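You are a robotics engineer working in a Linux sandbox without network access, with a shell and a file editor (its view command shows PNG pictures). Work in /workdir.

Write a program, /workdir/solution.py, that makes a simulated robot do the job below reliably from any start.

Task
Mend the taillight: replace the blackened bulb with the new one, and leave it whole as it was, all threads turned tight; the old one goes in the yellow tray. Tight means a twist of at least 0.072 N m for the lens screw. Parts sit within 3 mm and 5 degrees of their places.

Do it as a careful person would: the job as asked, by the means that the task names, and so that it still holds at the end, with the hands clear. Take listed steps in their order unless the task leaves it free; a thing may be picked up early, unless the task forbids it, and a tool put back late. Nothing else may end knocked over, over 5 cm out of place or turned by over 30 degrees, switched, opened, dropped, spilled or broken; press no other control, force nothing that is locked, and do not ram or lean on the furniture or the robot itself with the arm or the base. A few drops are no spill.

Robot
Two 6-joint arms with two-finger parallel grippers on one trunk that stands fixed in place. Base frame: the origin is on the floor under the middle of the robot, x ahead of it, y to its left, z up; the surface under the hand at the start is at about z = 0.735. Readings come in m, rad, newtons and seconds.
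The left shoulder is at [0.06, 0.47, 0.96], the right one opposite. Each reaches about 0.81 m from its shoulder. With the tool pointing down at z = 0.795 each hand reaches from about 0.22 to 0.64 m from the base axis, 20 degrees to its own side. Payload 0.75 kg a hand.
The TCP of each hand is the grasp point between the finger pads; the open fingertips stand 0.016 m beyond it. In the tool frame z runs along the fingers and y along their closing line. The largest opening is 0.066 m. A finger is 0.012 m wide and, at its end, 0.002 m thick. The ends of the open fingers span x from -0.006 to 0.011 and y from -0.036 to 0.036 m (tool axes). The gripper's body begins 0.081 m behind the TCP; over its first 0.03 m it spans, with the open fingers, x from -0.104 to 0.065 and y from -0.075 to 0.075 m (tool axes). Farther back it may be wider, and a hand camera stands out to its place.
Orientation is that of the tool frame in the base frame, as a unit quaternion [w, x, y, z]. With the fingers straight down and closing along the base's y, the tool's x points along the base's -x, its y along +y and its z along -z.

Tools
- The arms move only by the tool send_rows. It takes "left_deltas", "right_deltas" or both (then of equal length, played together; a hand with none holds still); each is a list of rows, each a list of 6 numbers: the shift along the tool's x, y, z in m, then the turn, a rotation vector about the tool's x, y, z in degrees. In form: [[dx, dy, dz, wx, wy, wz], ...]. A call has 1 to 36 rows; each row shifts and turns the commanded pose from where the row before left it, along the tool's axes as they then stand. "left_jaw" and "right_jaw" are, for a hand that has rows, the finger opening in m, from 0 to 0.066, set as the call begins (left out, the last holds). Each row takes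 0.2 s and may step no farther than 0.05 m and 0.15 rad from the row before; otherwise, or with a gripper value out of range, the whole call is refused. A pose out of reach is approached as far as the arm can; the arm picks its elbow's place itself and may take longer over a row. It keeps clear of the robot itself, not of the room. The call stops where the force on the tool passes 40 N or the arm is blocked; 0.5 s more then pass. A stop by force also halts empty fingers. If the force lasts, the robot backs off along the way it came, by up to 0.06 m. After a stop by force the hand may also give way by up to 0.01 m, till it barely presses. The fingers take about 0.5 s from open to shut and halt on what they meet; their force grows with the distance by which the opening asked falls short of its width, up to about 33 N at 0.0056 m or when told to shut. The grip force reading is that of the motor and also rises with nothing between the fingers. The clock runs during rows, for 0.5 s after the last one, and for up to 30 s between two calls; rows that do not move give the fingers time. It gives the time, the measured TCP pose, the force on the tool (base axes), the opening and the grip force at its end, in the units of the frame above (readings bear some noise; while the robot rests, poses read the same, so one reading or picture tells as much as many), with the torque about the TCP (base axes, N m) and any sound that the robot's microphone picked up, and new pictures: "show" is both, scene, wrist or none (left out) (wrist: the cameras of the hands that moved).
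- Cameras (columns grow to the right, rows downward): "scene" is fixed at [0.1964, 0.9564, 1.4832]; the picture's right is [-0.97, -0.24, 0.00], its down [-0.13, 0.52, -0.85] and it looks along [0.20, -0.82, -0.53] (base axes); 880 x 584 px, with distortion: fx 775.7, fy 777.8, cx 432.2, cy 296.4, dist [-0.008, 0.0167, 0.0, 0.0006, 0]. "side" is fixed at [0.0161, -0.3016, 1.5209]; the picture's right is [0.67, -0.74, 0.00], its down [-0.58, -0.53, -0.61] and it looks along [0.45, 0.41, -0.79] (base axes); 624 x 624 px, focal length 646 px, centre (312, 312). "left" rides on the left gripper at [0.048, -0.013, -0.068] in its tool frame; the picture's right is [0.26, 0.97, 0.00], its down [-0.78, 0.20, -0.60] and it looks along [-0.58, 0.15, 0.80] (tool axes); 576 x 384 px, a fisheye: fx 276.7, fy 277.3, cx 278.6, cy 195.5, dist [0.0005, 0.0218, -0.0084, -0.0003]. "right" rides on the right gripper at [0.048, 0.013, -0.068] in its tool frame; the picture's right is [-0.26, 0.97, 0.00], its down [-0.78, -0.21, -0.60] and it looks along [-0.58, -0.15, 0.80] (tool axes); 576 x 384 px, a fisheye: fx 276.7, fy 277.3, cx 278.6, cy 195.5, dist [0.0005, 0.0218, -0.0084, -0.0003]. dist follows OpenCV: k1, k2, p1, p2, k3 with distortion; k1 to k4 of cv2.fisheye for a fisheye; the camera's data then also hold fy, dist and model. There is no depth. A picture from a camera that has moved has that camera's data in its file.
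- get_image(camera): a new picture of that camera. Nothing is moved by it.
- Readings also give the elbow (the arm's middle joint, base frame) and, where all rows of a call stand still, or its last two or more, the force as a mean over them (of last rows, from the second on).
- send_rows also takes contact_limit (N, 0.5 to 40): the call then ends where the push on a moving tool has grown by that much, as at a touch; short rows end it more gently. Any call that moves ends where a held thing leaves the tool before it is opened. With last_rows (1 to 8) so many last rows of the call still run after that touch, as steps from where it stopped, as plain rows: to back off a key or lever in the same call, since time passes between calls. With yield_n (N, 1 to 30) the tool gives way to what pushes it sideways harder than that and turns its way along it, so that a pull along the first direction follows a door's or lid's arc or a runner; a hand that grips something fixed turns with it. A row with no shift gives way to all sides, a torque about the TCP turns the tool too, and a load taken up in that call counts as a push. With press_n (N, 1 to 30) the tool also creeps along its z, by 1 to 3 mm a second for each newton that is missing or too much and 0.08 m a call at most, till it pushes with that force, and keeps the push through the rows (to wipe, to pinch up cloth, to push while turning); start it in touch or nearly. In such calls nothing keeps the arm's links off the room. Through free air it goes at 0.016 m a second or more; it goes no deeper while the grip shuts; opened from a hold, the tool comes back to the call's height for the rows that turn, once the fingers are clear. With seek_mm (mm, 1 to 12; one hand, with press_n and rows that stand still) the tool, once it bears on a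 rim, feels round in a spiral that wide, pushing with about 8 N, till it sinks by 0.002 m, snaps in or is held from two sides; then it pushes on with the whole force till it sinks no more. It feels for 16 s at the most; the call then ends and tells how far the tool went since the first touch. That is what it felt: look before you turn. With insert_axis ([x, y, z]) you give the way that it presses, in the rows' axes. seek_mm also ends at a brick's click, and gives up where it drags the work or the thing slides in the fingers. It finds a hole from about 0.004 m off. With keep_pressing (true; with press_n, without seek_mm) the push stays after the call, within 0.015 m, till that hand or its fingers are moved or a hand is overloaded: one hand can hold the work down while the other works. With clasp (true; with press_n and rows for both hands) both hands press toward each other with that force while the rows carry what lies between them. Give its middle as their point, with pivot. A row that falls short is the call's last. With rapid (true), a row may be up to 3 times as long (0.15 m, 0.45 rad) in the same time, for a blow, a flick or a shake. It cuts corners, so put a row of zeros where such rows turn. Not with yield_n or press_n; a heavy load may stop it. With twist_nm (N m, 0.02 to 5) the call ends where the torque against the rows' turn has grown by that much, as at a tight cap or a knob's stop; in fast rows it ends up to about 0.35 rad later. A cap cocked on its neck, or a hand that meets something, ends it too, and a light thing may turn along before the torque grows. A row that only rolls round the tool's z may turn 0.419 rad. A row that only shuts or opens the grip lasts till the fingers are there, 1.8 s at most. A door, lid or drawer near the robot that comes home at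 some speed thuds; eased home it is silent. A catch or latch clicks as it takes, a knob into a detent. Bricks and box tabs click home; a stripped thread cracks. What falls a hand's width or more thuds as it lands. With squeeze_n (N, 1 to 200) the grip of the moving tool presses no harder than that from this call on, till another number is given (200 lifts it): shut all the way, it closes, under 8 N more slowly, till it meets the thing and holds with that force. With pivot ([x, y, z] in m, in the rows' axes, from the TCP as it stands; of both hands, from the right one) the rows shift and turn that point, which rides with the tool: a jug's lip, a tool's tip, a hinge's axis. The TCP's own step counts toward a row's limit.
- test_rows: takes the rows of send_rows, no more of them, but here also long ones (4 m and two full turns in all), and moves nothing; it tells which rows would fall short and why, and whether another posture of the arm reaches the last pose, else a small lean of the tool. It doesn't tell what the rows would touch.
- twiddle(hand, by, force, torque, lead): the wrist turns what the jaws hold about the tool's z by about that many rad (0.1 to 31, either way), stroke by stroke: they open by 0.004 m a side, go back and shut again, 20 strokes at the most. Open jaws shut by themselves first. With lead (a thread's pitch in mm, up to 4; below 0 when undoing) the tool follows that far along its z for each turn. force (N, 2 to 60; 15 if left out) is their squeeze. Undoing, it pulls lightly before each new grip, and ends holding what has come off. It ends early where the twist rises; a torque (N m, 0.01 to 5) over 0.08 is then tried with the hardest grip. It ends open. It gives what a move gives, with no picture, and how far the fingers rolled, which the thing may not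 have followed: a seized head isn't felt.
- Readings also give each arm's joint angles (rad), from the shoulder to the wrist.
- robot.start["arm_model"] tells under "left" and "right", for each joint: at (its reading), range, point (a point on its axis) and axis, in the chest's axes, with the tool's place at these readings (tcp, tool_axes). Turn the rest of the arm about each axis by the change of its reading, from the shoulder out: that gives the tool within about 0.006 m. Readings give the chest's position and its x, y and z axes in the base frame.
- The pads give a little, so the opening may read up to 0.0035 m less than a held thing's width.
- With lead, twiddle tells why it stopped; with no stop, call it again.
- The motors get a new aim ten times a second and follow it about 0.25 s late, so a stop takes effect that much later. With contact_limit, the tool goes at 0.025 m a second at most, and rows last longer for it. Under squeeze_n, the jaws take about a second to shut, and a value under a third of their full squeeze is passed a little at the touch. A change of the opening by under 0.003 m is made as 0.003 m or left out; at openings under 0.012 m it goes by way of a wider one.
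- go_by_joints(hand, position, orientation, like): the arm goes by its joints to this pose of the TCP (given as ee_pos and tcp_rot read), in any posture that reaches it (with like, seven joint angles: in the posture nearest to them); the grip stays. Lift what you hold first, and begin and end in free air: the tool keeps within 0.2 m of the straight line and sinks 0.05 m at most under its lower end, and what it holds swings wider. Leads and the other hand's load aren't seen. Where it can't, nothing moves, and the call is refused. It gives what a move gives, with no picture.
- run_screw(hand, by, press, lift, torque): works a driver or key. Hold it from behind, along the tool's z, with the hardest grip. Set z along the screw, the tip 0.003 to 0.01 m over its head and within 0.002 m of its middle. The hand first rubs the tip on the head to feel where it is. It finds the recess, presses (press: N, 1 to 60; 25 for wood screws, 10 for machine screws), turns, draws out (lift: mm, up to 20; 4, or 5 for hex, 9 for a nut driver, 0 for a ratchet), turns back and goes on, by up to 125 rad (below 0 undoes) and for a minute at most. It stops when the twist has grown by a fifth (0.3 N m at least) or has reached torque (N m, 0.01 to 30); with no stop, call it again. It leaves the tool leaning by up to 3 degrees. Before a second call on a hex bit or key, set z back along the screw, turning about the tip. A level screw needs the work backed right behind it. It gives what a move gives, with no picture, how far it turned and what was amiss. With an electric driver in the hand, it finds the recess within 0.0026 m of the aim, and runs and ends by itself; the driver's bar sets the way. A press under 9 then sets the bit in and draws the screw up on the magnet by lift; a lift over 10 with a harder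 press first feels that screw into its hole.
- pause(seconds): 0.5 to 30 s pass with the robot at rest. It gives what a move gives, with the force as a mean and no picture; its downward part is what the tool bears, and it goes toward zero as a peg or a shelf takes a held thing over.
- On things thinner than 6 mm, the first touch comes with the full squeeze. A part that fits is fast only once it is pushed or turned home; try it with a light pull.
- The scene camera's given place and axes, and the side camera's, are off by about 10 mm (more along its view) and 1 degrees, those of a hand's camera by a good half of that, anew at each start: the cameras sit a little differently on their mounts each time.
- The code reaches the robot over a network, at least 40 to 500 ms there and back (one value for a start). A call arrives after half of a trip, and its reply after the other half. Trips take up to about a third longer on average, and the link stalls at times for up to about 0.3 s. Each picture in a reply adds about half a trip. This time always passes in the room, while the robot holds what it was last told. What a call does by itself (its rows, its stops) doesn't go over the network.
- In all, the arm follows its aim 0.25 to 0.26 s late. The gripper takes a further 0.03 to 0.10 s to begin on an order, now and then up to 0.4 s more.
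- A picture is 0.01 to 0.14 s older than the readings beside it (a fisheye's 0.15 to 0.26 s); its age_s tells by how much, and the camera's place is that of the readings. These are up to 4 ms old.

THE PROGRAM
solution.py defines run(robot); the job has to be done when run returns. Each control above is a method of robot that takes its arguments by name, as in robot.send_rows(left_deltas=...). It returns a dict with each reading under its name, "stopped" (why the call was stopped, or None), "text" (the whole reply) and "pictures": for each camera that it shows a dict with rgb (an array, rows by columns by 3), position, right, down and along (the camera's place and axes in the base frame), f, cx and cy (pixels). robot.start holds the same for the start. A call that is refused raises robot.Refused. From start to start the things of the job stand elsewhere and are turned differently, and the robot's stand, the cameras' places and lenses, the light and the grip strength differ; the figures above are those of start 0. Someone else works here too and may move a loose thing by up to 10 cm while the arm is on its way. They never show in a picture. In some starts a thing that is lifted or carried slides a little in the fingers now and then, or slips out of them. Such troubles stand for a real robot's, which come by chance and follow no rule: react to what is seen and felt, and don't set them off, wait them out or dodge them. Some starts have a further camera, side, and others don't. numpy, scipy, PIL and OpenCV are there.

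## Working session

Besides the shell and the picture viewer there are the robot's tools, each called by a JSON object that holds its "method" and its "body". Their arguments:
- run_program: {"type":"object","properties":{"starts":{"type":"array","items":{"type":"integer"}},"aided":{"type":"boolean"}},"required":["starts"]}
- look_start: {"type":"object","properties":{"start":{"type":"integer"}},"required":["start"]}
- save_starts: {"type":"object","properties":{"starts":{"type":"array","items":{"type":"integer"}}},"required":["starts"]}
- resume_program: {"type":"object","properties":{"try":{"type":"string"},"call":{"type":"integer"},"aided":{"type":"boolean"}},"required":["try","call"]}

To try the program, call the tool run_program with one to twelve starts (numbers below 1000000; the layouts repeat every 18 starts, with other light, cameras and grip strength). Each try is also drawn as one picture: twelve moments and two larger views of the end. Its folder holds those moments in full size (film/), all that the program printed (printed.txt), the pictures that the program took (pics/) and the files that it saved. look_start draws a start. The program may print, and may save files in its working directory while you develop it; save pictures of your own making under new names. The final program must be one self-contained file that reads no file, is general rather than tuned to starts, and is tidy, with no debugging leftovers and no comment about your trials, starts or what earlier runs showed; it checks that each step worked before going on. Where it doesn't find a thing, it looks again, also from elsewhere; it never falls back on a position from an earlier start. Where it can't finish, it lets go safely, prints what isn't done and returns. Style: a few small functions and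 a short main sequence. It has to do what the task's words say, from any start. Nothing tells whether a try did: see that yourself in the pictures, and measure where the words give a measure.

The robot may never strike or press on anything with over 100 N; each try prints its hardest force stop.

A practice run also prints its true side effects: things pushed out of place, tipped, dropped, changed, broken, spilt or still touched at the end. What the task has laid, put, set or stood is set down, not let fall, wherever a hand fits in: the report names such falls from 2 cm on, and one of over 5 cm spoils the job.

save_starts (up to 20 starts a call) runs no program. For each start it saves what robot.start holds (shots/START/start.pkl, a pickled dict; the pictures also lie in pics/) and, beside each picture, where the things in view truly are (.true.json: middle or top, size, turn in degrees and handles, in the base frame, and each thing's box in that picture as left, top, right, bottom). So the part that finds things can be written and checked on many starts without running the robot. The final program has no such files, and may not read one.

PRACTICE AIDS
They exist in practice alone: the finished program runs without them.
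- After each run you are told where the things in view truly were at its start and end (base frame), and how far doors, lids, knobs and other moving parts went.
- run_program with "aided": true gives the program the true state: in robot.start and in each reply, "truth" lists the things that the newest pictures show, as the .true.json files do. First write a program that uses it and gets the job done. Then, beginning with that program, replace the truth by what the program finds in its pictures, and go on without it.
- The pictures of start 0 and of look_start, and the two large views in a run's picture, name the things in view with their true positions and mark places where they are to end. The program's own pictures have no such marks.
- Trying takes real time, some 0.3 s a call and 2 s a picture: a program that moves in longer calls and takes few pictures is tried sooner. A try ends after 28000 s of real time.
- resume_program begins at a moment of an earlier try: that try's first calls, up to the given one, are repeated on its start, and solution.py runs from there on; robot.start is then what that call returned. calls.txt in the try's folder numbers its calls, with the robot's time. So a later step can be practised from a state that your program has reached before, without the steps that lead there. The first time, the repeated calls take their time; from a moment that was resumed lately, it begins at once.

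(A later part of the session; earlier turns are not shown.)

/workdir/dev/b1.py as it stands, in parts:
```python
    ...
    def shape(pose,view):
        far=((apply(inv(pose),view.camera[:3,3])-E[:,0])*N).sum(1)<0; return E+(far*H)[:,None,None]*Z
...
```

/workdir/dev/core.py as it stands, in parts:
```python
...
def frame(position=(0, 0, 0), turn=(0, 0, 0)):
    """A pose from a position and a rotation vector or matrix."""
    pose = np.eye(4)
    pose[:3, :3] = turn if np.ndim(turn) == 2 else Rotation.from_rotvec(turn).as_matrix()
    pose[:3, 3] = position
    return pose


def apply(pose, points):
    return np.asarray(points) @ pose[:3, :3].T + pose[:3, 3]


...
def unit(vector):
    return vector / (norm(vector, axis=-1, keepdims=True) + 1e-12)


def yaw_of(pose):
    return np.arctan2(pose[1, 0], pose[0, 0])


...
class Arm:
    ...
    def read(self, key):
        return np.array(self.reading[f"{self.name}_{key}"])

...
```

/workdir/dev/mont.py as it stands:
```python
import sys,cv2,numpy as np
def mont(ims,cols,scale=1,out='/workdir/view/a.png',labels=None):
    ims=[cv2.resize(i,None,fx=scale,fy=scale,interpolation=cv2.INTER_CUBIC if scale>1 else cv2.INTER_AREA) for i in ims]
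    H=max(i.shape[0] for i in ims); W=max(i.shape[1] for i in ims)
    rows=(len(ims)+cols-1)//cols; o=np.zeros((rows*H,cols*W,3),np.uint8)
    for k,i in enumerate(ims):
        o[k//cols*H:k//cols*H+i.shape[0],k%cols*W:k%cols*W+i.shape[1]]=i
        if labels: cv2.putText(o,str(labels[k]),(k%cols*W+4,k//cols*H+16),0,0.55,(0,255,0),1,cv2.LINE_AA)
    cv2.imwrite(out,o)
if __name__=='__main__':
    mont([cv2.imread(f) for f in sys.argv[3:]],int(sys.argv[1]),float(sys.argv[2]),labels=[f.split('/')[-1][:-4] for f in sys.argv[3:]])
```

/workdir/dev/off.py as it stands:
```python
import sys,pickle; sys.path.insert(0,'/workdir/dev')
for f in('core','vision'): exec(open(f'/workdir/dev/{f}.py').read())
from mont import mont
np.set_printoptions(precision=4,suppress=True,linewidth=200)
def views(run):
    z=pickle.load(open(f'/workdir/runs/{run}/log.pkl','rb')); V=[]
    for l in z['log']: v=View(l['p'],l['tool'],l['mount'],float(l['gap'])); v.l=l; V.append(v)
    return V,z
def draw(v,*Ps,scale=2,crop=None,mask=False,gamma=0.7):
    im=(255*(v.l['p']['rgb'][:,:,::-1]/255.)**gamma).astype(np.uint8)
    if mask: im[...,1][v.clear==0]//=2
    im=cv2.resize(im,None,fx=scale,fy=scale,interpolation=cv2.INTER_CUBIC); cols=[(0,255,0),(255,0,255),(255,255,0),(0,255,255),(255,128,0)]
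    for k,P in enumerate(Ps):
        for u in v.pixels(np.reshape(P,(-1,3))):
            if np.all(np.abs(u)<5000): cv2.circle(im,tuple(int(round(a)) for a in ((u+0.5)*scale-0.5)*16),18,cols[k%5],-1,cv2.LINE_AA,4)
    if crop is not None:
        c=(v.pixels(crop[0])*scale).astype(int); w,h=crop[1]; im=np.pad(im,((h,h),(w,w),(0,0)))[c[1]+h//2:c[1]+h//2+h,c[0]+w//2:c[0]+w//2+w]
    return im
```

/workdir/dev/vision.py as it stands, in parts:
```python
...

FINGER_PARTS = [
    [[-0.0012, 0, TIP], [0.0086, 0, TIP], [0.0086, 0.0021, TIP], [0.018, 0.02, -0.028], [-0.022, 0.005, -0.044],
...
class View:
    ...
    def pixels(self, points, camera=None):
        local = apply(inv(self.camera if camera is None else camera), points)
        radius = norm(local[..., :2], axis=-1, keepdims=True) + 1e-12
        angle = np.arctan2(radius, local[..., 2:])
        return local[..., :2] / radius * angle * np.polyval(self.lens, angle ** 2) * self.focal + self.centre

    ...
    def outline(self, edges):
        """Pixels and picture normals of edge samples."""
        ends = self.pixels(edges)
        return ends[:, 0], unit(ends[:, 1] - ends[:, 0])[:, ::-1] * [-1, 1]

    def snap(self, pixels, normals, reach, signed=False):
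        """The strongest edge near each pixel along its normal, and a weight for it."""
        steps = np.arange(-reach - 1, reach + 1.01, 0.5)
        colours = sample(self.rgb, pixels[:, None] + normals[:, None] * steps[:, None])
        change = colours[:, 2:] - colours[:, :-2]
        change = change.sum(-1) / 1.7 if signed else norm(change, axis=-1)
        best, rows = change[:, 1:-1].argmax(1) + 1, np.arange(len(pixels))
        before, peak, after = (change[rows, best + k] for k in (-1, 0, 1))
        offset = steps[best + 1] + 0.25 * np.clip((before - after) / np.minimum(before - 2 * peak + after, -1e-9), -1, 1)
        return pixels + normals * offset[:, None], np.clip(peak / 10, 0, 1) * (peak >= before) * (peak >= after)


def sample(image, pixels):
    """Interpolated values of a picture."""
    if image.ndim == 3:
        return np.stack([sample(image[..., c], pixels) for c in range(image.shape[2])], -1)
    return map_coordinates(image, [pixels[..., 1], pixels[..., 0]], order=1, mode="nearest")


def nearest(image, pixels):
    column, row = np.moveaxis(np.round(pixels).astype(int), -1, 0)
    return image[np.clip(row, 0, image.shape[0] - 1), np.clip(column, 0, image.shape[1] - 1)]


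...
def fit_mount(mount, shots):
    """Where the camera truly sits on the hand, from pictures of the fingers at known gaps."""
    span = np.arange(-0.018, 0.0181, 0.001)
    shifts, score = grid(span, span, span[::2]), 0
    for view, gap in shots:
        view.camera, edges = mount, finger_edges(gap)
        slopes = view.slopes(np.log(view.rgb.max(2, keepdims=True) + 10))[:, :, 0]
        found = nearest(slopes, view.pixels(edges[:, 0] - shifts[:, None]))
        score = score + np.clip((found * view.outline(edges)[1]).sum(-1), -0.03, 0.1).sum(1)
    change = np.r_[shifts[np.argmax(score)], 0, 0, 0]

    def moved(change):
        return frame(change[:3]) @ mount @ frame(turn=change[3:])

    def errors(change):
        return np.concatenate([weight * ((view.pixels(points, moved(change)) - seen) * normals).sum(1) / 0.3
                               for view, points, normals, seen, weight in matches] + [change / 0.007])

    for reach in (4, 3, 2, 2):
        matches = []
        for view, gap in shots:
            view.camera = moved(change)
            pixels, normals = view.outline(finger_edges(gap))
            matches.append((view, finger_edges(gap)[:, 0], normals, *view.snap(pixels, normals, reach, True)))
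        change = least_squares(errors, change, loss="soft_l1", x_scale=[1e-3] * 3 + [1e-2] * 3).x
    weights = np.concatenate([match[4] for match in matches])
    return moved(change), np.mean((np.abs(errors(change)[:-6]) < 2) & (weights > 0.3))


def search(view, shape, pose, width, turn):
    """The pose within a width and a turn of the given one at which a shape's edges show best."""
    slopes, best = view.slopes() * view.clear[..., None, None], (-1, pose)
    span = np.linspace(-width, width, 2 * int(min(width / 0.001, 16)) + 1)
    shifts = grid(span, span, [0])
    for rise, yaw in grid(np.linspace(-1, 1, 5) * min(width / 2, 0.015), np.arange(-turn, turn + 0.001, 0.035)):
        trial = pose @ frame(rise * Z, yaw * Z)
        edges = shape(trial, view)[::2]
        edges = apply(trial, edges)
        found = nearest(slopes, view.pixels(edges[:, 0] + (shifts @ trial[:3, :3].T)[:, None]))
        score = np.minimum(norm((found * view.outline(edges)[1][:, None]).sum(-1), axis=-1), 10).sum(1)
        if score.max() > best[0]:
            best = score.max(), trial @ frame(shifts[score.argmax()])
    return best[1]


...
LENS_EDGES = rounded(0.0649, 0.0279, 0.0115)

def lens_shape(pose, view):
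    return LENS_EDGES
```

View /workdir/view/a.png

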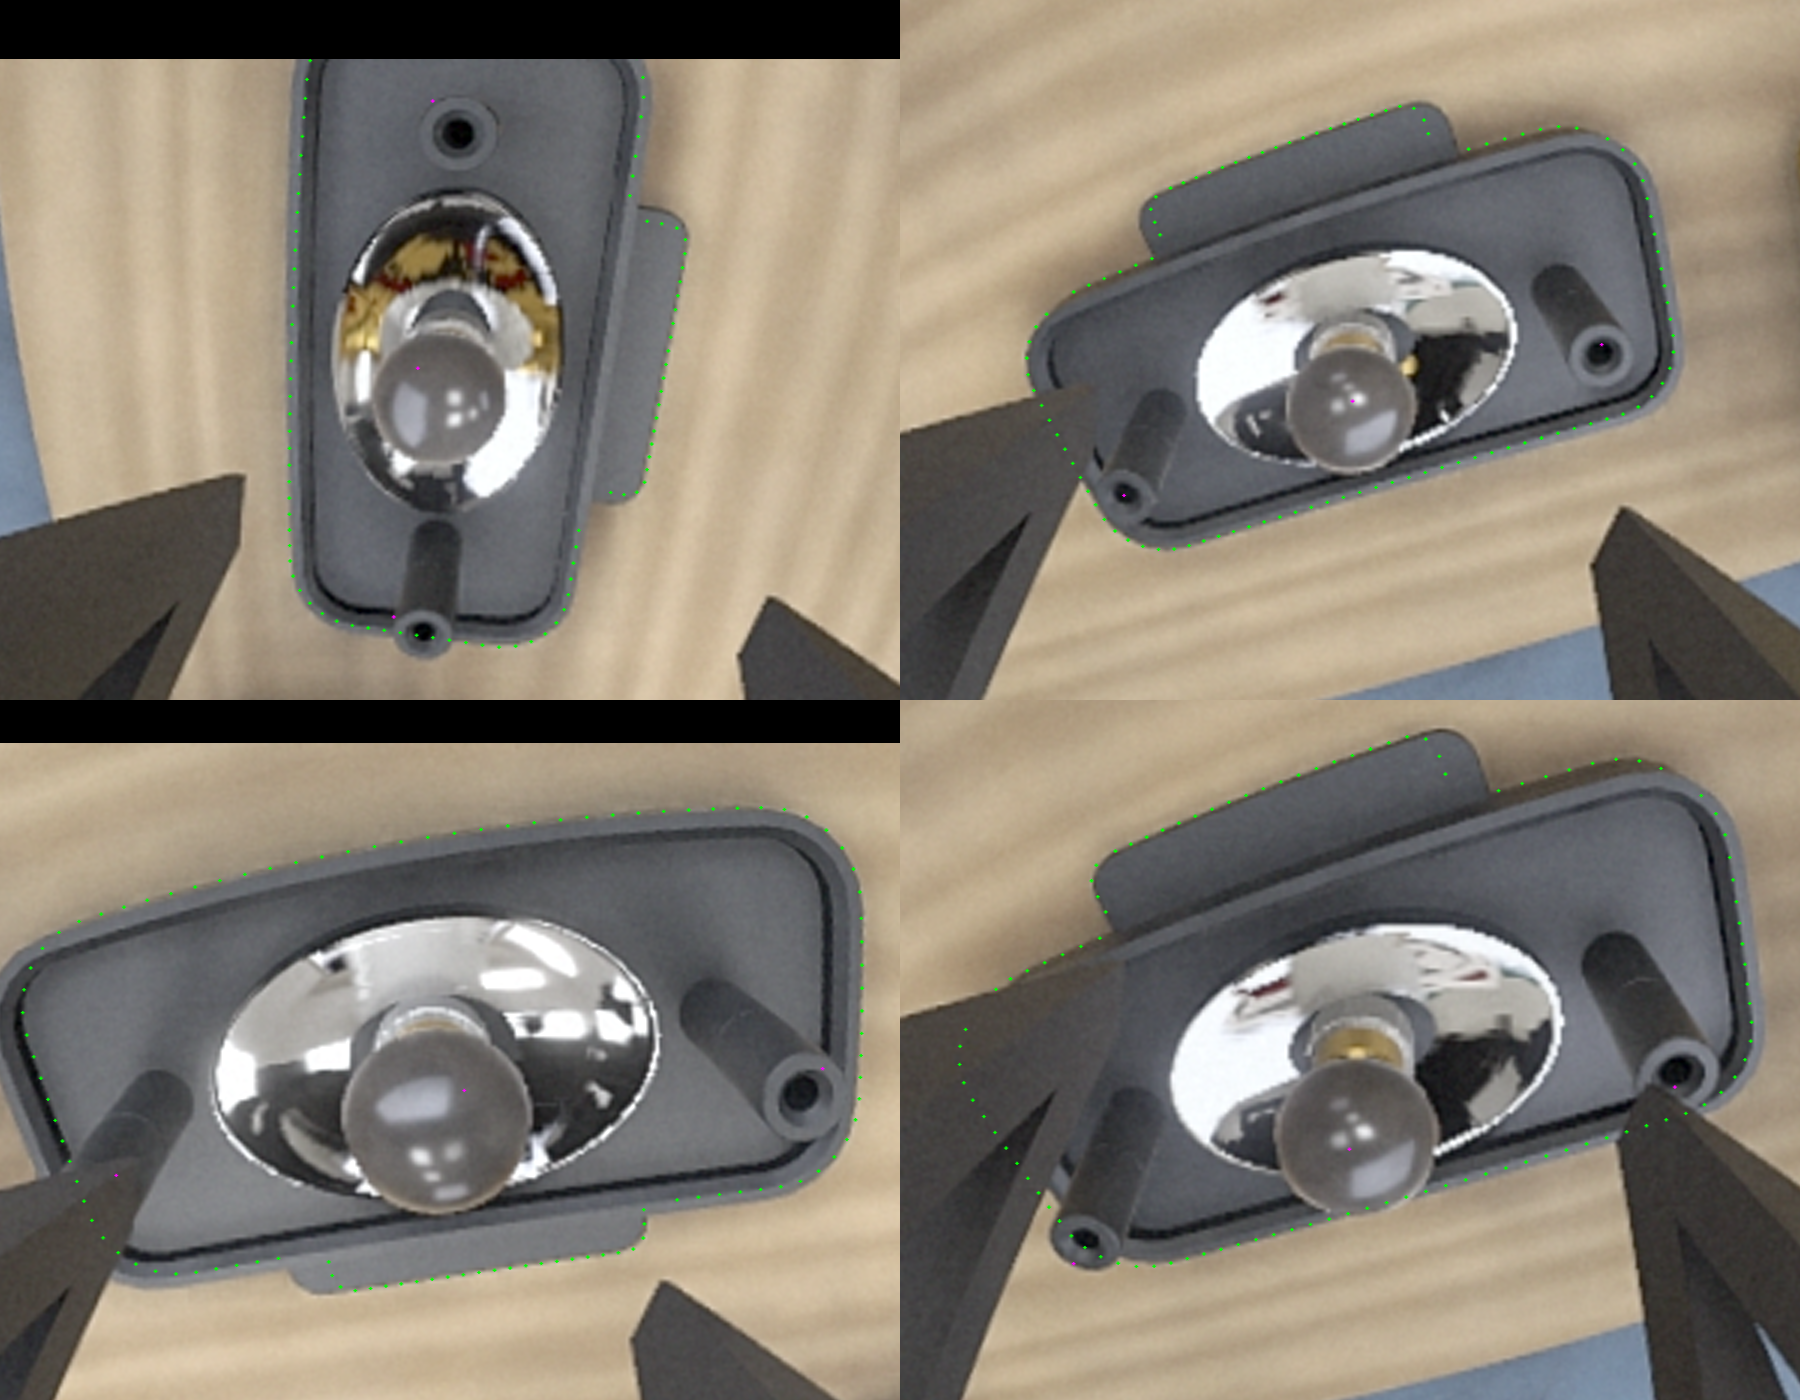

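```bash
cd /workdir; cat > dev/b2.py <<'E'
from off import *
V,z=views('024_start6'); U=V[17:27]; G=[0]*6+[1]*4
names='hx hy r h tx ty tr th ea eb eh ph pr hr'.split()
D=np.array([0.07,0.033,0.016,0.01,0.035,0.046,0.005,0.003,0.033,0.023,0.02,0.044,0.0055,0.002])
def rr(a,b,r):
    P=[]
    for k,(sx,sy) in enumerate([(1,1),(-1,1),(-1,-1),(1,-1)]):
        for t in np.linspace(k,k+1,7)[1:-1]*np.pi/2: P.append([sx*(a-r)+r*np.cos(t),sy*(b-r)+r*np.sin(t),np.cos(t),np.sin(t)])
        for t in np.linspace(-1,1,(24,9)[k%2]): P.append([[-t*(a-r),b,0,1],[-a,-t*(b-r),-1,0],[t*(a-r),-b,0,-1],[a,t*(b-r),1,0]][k])
    return np.array(P)
A0=rr(*D[:3]); kA=(A0[:,1]>-0.032)|(np.abs(A0[:,0])>0.039); kT=rr(*D[4:7])[:,1]<-0.036
def model(D,cam):
    hx,hy,r,h,tx,ty,tr,th,ea,eb,eh,ph,pr,hr=D; out=[]; sg=[]
    for P,hh in((rr(hx,hy,r)[kA],h),(rr(tx,ty,tr)[kT],th)):
        far=((cam[:2]-P[:,:2])*P[:,2:]).sum(1)<0; out.append(np.c_[P[:,:2],far*hh,P[:,2:]]); sg+=[1]*len(P)
    t=np.arange(40)*np.pi/20; c,s=np.cos(t),np.sin(t); out.append(np.c_[ea*c,eb*s,0*t+eh,unit(np.c_[c/ea,s/eb])]); sg+=[-1]*40
    c,s=c[::4],s[::4]
    for x in(-0.046,0.046): out.append(np.c_[x+hr*c,hr*s,0*c+ph-0.0015,c,s]); sg+=[1]*10
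    P=np.vstack(out); return np.stack([P[:,:3],P[:,:3]+1e-4*np.c_[-P[:,4],P[:,3],0*P[:,0]]],1),np.array(sg)
B=frame([0.3692,0.0058,0.744],[0.07,0.075,0])@frame(turn=-1.479*Z); x=np.r_[D,np.zeros(6),0.002,-0.002,np.zeros(4)]; n=len(D)
pose=lambda x,g:B@frame(x[n+6*g:n+6*g+3],x[n+6*g+3:n+6*g+6])
for L in(7,5,4,3,2,2):
    M=[]
    for v,g in zip(U,G):
        P=pose(x,g); cam=apply(inv(P),v.camera[:3,3]); E,sg=model(x[:n],cam); px,nm=v.outline(apply(P,E)); q,w=v.snap(px,nm*sg[:,None],L,True); M.append((v,g,cam,nm,q,w*nearest(v.clear,px)))
    f=lambda x:np.concatenate([w*((v.pixels(apply(pose(x,g),model(x[:n],cam)[0][:,0]))-q)*nm).sum(1)/0.4 for v,g,cam,nm,q,w in M]+[(x[:n]-D)/np.r_[1e-5,[0.003]*(n-1)]])
    o=least_squares(f,x,loss='cauchy',x_scale=1e-3); x=o.x; print(np.median(np.abs(o.fun)),dict(zip(names,np.round(x[:n]*1e3,1).tolist())))
for g in(0,1): P=pose(x,g); print(P[:3,3],P[:2,2],yaw_of(P))
Ps=[pose(x,g) for g in G]; pickle.dump(Ps,open('body.pkl','wb'))
mont([draw(U[i],apply(Ps[i],model(x[:n],apply(inv(Ps[i]),U[i].camera[:3,3]))[0][:,0]),apply(Ps[i],[[0.046,0,0.044],[-0.046,0,0.044],[0,0,0.036]]),scale=3,mask=True,crop=(Ps[i][:3,3]+[0,0,0.01],(900,700))) for i in(0,2,6,8)],2,0.85)
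E
cd dev; python3 b2.py
```

```text
1.5867072679540888 {'hx': 68.5, 'hy': 31.6, 'r': 13.8, 'h': 10.5, 'tx': 34.7, 'ty': 47.4, 'tr': 6.5, 'th': -1.7, 'ea': 33.9, 'eb': 22.7, 'eh': 12.6, 'ph': 41.6, 'pr': 5.5, 'hr': 2.6}
1.1698754848514992 {'hx': 68.5, 'hy': 30.7, 'r': 13.0, 'h': 8.5, 'tx': 34.7, 'ty': 46.8, 'tr': 6.9, 'th': -3.1, 'ea': 34.8, 'eb': 22.9, 'eh': 10.7, 'ph': 39.7, 'pr': 5.5, 'hr': 2.5}
1.037952474037977 {'hx': 68.3, 'hy': 30.6, 'r': 13.1, 'h': 9.2, 'tx': 34.8, 'ty': 46.9, 'tr': 6.8, 'th': -3.1, 'ea': 34.9, 'eb': 23.1, 'eh': 10.9, 'ph': 40.0, 'pr': 5.5, 'hr': 2.5}
0.9373371563602385 {'hx': 68.3, 'hy': 30.6, 'r': 13.2, 'h': 9.3, 'tx': 34.8, 'ty': 46.9, 'tr': 6.8, 'th': -3.0, 'ea': 34.9, 'eb': 23.0, 'eh': 11.1, 'ph': 40.0, 'pr': 5.5, 'hr': 2.5}
0.6391386222217439 {'hx': 68.2, 'hy': 30.6, 'r': 13.3, 'h': 8.3, 'tx': 34.8, 'ty': 46.9, 'tr': 6.8, 'th': -3.3, 'ea': 35.0, 'eb': 23.0, 'eh': 10.7, 'ph': 39.5, 'pr': 5.5, 'hr': 2.4}
0.6263240341829541 {'hx': 68.3, 'hy': 30.7, 'r': 13.5, 'h': 7.9, 'tx': 34.8, 'ty': 47.0, 'tr': 6.8, 'th': -3.4, 'ea': 35.0, 'eb': 23.0, 'eh': 10.4, 'ph': 39.4, 'pr': 5.5, 'hr': 2.4}
[0.3696 0.0069 0.749 ] [ 0.0658 -0.064 ] -1.4807754750850735
[0.3726 0.0044 0.749 ] [ 0.0691 -0.0707] -1.4800384274250802
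```

View /workdir/view/a.png

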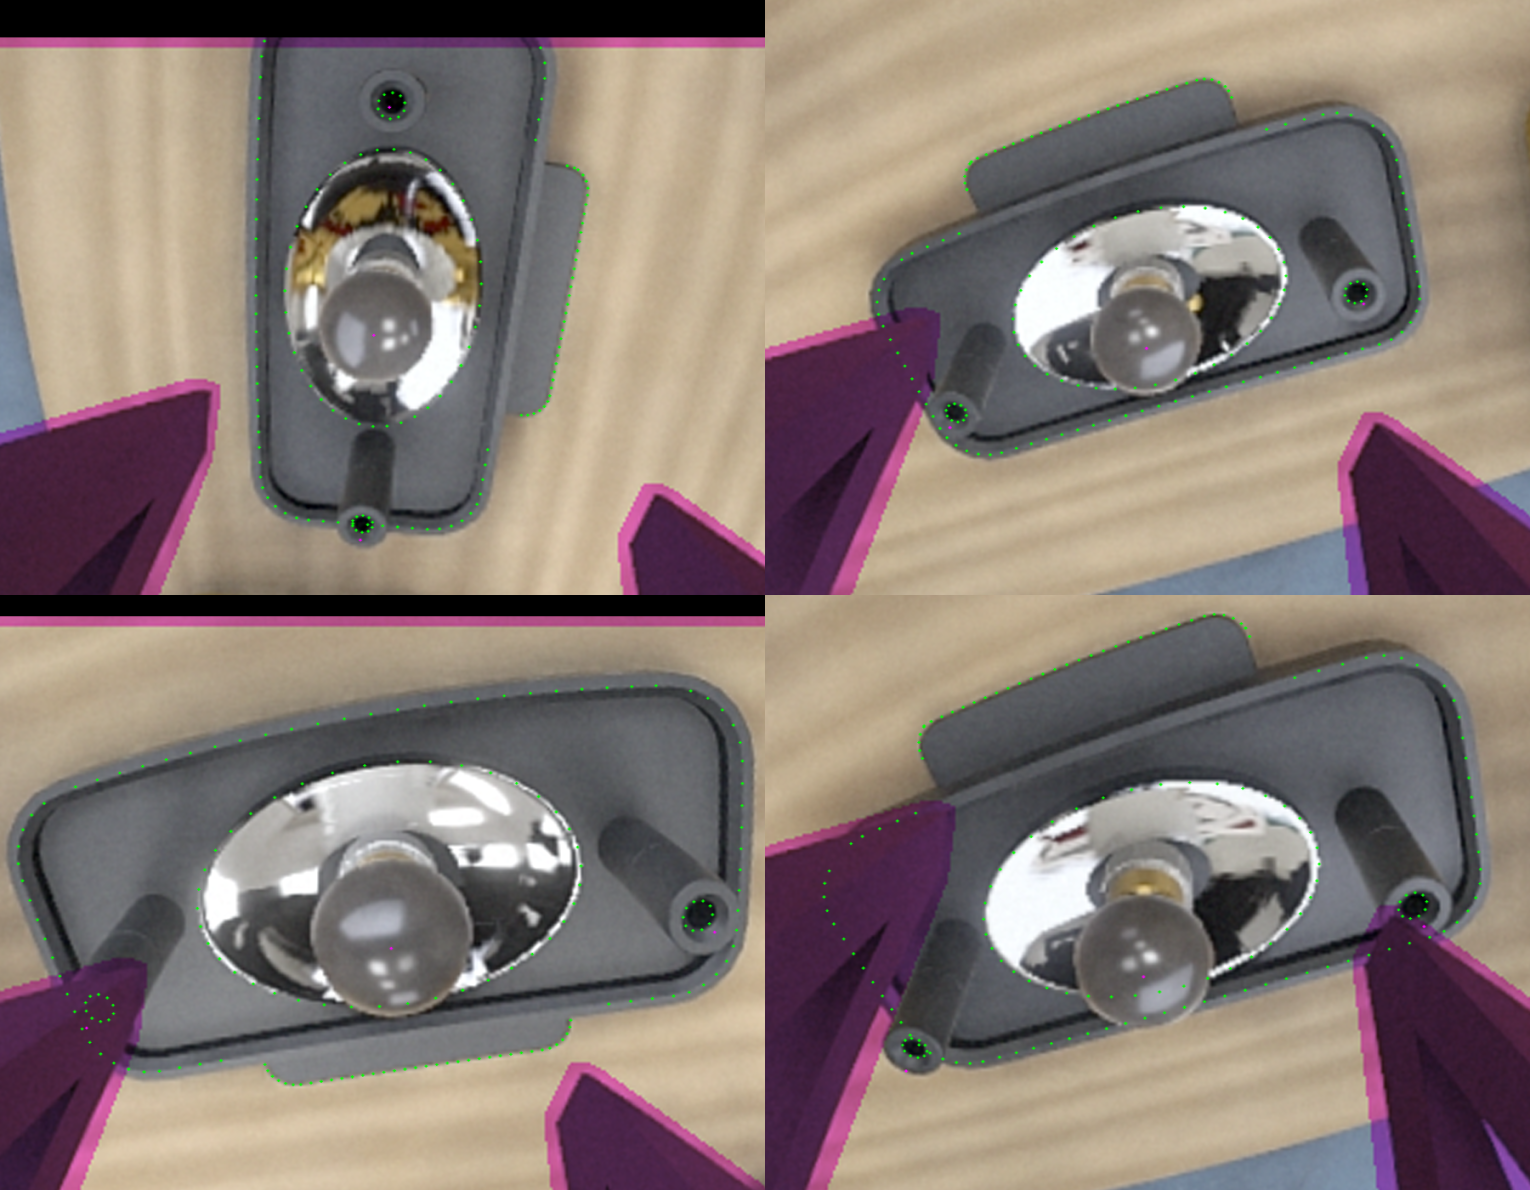

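```bash
cd /workdir; python3 - <<'E'
s=open('/workdir/dev/vision.py').read()
s=s.replace('''    def snap(self, pixels, normals, reach, signed=False):
        """The strongest edge near each pixel along its normal, and a weight for it."""''','''    def snap(self, pixels, normals, tones, reach):
        """The strongest edge of the right tone near each pixel along its normal, and a weight for it."""''')
s=s.replace('''        change = colours[:, 2:] - colours[:, :-2]
        change = change.sum(-1) / 1.7 if signed else norm(change, axis=-1)
''','''        change = strength(colours[:, 2:] - colours[:, :-2], tones[:, None])
''')
s=s.replace('''def sample(''','''def strength(change, tones):
    """How much of a change of colour goes the way of the tone; with no tone, any change counts."""
    return np.where(tones.any(-1), (change * tones).sum(-1), norm(change, axis=-1))


def sample(''')
s=s.replace("*view.snap(pixels, normals, reach, True)","*view.snap(pixels, normals, BRIGHTER[None], reach)")
s=s.replace('''        edges = shape(trial, view)[::2]
        edges = apply(trial, edges)
''','''        edges, tones = (part[::2] for part in shape(apply(inv(trial), view.camera[:3, 3])))
        edges = apply(trial, edges)
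''').replace("np.minimum(norm((found * view.outline(edges)[1][:, None]).sum(-1), axis=-1), 10).sum(1)","np.clip(strength((found * view.outline(edges)[1][:, None]).sum(-1), tones), 0, 10).sum(1)")
s=s.replace('''            edges = shape(trial, view)
            edges = edges[nearest(view.clear, view.pixels(apply(trial, edges[:, 0]))) > 0]
            pixels, normals = view.outline(apply(trial, edges))
            matches.append((view, edges[:, 0], normals, *view.snap(pixels, normals, reach)))
''','''            edges, tones = shape(apply(inv(trial), view.camera[:3, 3]))
            pixels, normals = view.outline(apply(trial, edges))
            seen = nearest(view.clear, pixels) > 0
            snapped = view.snap(pixels[seen], normals[seen], tones[seen], reach)
            matches.append((view, edges[seen, 0], normals[seen], *snapped))
''')
s=s.replace('''def lens_shape(pose, view):
    return LENS_EDGES''','''def lens_shape(eye):
    return LENS_EDGES, 0 * LENS_EDGES[:, 0]''')
s=s.replace("FINGER_PARTS = [","BRIGHTER, WARMER = np.array([0.6, 0.6, 0.6]), np.array([1.2, 0.3, -1.5])\nFINGER_PARTS = [")
open('/workdir/dev/vision.py','w').write(s)
s=open('/workdir/dev/b2.py').read()
s=s.replace("sg+=[1]*len(P)","sg+=[WARMER]*len(P)").replace("sg+=[-1]*40","sg+=[-BRIGHTER]*40").replace("sg+=[1]*10","sg+=[BRIGHTER]*10").replace("v.snap(px,nm*sg[:,None],L,True)","v.snap(px,nm,sg,L)").replace("0.033,0.023,0.02,0.044,0.0055,0.002]","0.035,0.023,0.016,0.044,0.0055,0.0024]").replace("[1e-5,","[3e-3,").replace("r_[1e-5,","r_[3e-3,")
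s=s.replace("for i in(0,2,6,8)],2,0.85)","for i in(2,6)],2,0.85)")
open('/workdir/dev/b2.py','w').write(s)
E
cd dev; python3 b2.py | tail -4
```

```text
0.5774007590655421 {'hx': 71.0, 'hy': 33.4, 'r': 16.9, 'h': 6.9, 'tx': 34.6, 'ty': 46.8, 'tr': 6.8, 'th': -3.5, 'ea': 35.0, 'eb': 23.0, 'eh': 9.9, 'ph': 39.0, 'pr': 5.5, 'hr': 2.4}
0.5830589438555944 {'hx': 71.0, 'hy': 33.4, 'r': 16.9, 'h': 6.8, 'tx': 34.6, 'ty': 46.8, 'tr': 6.8, 'th': -3.5, 'ea': 35.0, 'eb': 23.0, 'eh': 9.9, 'ph': 39.0, 'pr': 5.5, 'hr': 2.4}
[0.3696 0.0069 0.7493] [ 0.0651 -0.0717] -1.4806059267563625
[0.3726 0.0043 0.7496] [ 0.0651 -0.0749] -1.4788513857992611
```

View /workdir/view/a.png

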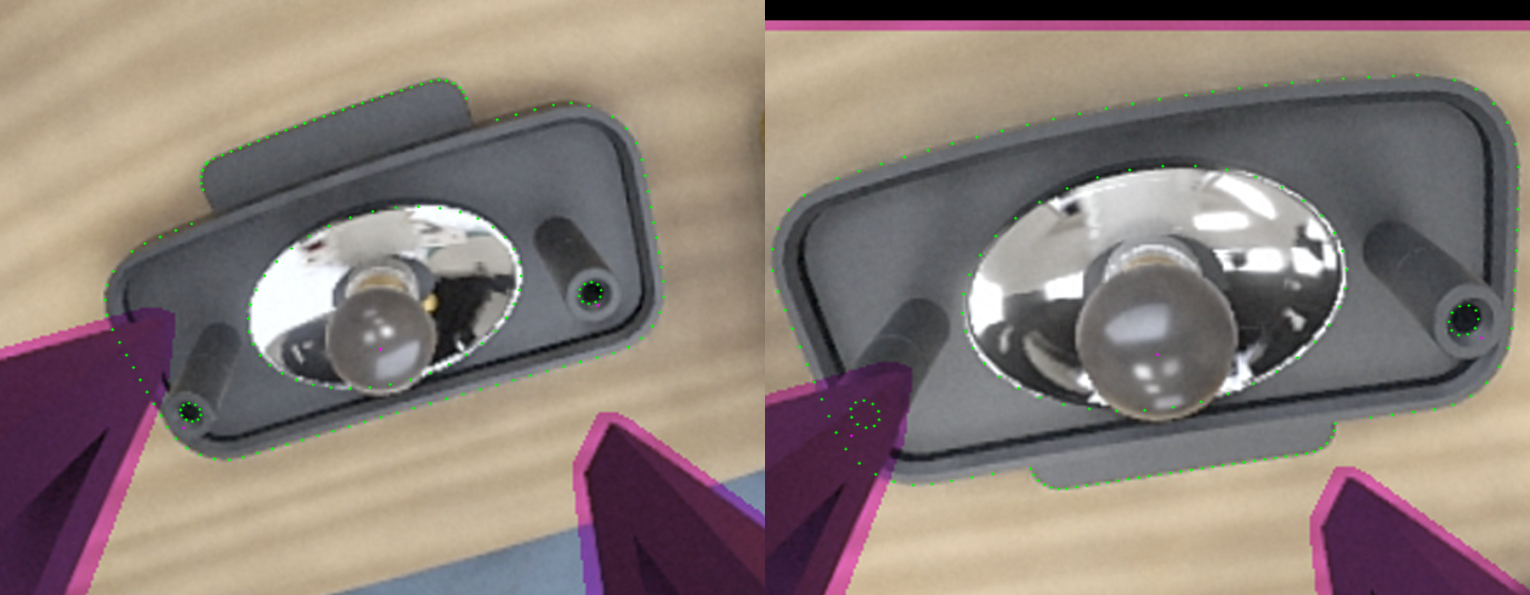

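```bash
cd /workdir; cat dev/core.py
```

```text
"""Mend the taillight: lens off, old bulb into the tray, new bulb in, lens on, all threads tight."""
import cv2
import numpy as np
from numpy.linalg import inv, norm
from scipy.ndimage import gaussian_filter, map_coordinates
from scipy.optimize import least_squares
from scipy.spatial.transform import Rotation


class Trouble(Exception):
    """A step cannot be finished."""


# ---------------------------------------------------------------- geometry

X, Y, Z = np.eye(3)


def frame(position=(0, 0, 0), turn=(0, 0, 0)):
    """A pose from a position and a rotation vector or matrix."""
    pose = np.eye(4)
    pose[:3, :3] = turn if np.ndim(turn) == 2 else Rotation.from_rotvec(turn).as_matrix()
    pose[:3, 3] = position
    return pose


def apply(pose, points):
    return np.asarray(points) @ pose[:3, :3].T + pose[:3, 3]


def rotvec(matrix):
    return Rotation.from_matrix(matrix[:3, :3]).as_rotvec()


def unit(vector):
    return vector / (norm(vector, axis=-1, keepdims=True) + 1e-12)


def yaw_of(pose):
    return np.arctan2(pose[1, 0], pose[0, 0])


def down(position, yaw=0.0):
    """The tool pointing down; at yaw 0 its camera is on the robot's side."""
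    return frame(position, yaw * Z) @ np.diag([-1.0, 1, -1, 1])


def between(start, end, step, turn):
    """Poses on the straight way from start to end, without the first."""
    shift, twist = end[:3, 3] - start[:3, 3], rotvec(inv(start) @ end)
    count = int(max(1, np.ceil(norm(shift) / step), np.ceil(norm(twist) / turn)))
    return [frame(t * shift) @ start @ frame(turn=t * twist) for t in np.arange(1, count + 1) / count]


# ---------------------------------------------------------------- arms

JOINTS = [0, 1, 3, 4, 5, 6]
FRICTION = np.array([0.003, 0.014, 0.011, 0.006, 0.006, 0.004])   # rad by which a joint trails its aim
STIFFNESS = np.array([140, 160, 140, 30, 30, 10.0])               # N m / rad
ROLL_LIMIT = 2.9
TIP = 0.016                                                       # fingertips beyond the TCP
MOUNTS = {"left": frame([0.0475, -0.0127, -0.068], [-0.5436, -0.4177, 1.2641]),
          "right": frame([0.0475, 0.0127, -0.068], [-0.4479, -0.5828, 1.7599])}


class Arm:
    """One arm and its camera. All poses are in the base frame as this arm reads it."""

    def __init__(self, robot, name):
        self.robot, self.name, self.reading = robot, name, robot.start
        model, chest = robot.start["arm_model"][name], np.array(robot.start["chest position"])
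        self.zero = np.array(model["at"])[JOINTS]
        self.points = np.array(model["point"])[JOINTS] + chest
        self.axes = unit(np.array(model["axis"])[JOINTS])
        self.tool = frame(model["tcp"] + chest, rotvec(np.array(model["tool_axes"]).T))
        self.shoulder = self.points[1]
        self.spin = np.sign(self.axes[5] @ self.tool[:3, 2])
        self.mount = MOUNTS[name]
        self.aim = self.pose()
        self.sag = np.array([0, -0.01, 0.004, 0, 0, 0])

    def read(self, key):
        return np.array(self.reading[f"{self.name}_{key}"])

    def pose(self):
        return frame(self.read("ee_pos"), Rotation.from_quat(np.roll(self.read("tcp_rot"), -1)).as_matrix())

    def forward(self, joints):
        """The tool's pose and the Jacobian at these joint angles."""
        pose, axes, points = np.eye(4), [], []
        for axis, point, angle in zip(self.axes, self.points, joints - self.zero):
            axes.append(pose[:3, :3] @ axis)
            points.append(apply(pose, point))
            pose = pose @ frame(point, axis * angle) @ frame(-point)
        pose = pose @ self.tool
        return pose, np.vstack([np.cross(axes, pose[:3, 3] - points).T, np.transpose(axes)])

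    def joints(self, target):
        """The joint angles for a pose, in the arm's present posture."""
        joints = self.read("joint angles")[JOINTS]
        for _ in range(80):
            pose, jacobian = self.forward(joints)
            error = np.r_[target[:3, 3] - pose[:3, 3], rotvec(target @ inv(pose))]
            if norm(error) < 1e-7:
                break
            twist = rotvec(inv(pose) @ target)[2]
            if abs(twist) > 0.5:
                joints[5] += self.spin * twist
                continue
            change = np.linalg.solve(jacobian.T @ jacobian + 1e-5 * np.eye(6), jacobian.T @ error)
            joints += change / max(1, 3 * np.abs(change).max())
            joints[2] = max(joints[2], 0.1)
        joints[5] = (joints[5] + np.pi) % (2 * np.pi) - np.pi
        return joints

    def wrist(self, target=None):
        """The wrist's roll at a pose, counted about the tool's z."""
        return self.spin * self.joints(self.aim if target is None else target)[5]

    def stretch(self, target):
        """How far the wrist is from the shoulder at a pose."""
        return norm(apply(target, -0.2 * Z) - self.shoulder)

    def send(self, poses, jaw=None, **options):
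        """Run through commanded poses, a row each. Tells why it stopped early, if it did."""
        if jaw is not None:
            options[f"{self.name}_jaw"] = float(jaw)
        for first in range(0, len(poses), 36):
            part = poses[first:first + 36]
            steps = [inv(a) @ b for a, b in zip([self.aim] + part, part)]
            rows = [np.round(np.r_[s[:3, 3], np.degrees(rotvec(s))], 8).tolist() for s in steps]
            self.reading = self.robot.send_rows(**{f"{self.name}_deltas": rows}, **options)
            if self.reading["stopped"]:
                self.aim = self.pose()
                return self.reading["stopped"]
            self.aim = part[-1]

    def grip(self, opening, squeeze=200, rows=1):
        """Set the jaws and tell their gap."""
        self.send([self.aim] * rows, opening, squeeze_n=squeeze)
        return float(self.read("finger_gap"))

    def roll(self, angle, rate=0.41, **options):
        angles = np.linspace(0, angle, int(abs(angle) / rate) + 2)[1:]
        return self.send([self.aim @ frame(turn=a * Z) for a in angles], **options)

    def roll_to(self, wrist, **options):
        return self.roll(wrist - self.wrist(), **options)

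    def move(self, target, step=0.03, **options):
        """Go straight to a pose; a large roll is made first, the way round that the wrist allows."""
        if abs(self.wrist(target) - self.wrist()) > 0.8:
            self.roll_to(self.wrist(target))
        return self.send(between(self.aim, target, step, 0.13) + [target], **options)

    def shifted(self, pose, change):
        """A pose after a small change of its joint angles."""
        joints = self.joints(pose)
        return pose @ inv(self.forward(joints)[0]) @ self.forward(joints + change)[0]

    def miss(self, target):
        """The change of the joint angles that is still needed to reach a pose."""
        return self.joints(target) - self.joints(self.pose())

    def reach(self, target, across=0.002, upright=0.003, tries=4):
        """Come to rest at a pose, helping each joint over its friction. Tells whether it got there."""
        if norm(self.pose()[:3, 3] - target[:3, 3]) > 0.03 or norm(rotvec(inv(self.pose()) @ target)) > 0.15:
            self.move(self.shifted(target, self.sag))
        for _ in range(tries):
            pushed = self.shifted(target, self.sag + FRICTION * np.clip(self.miss(target) / 0.004, -1, 1))
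            poses = between(self.aim, pushed, 0.01, 0.1) + [pushed] * 2 + [self.shifted(target, self.sag)]
            if self.send(poses):
                return False
            error = self.pose()[:3, 3] - target[:3, 3]
            self.sag += np.clip(0.3 * self.miss(target), -FRICTION / 3, FRICTION / 3)
            if norm(error[:2]) < across and abs(error[2]) < upright:
                return True
        return False

    def press(self, force):
        """Push along the tool's z by this much more, with no pull to the side."""
        pose, jacobian = self.forward(self.joints(self.aim))
        target = self.shifted(self.aim, jacobian[:3].T @ pose[:3, 2] * force / STIFFNESS)
        return self.send(between(self.aim, target, 0.008, 0.02) + [target] * 2)

    def look(self, **options):
        self.send([self.aim] * 2, show="wrist", **options)
        return View(self.reading["pictures"][self.name], self.pose(), self.mount, float(self.read("finger_gap")))
```

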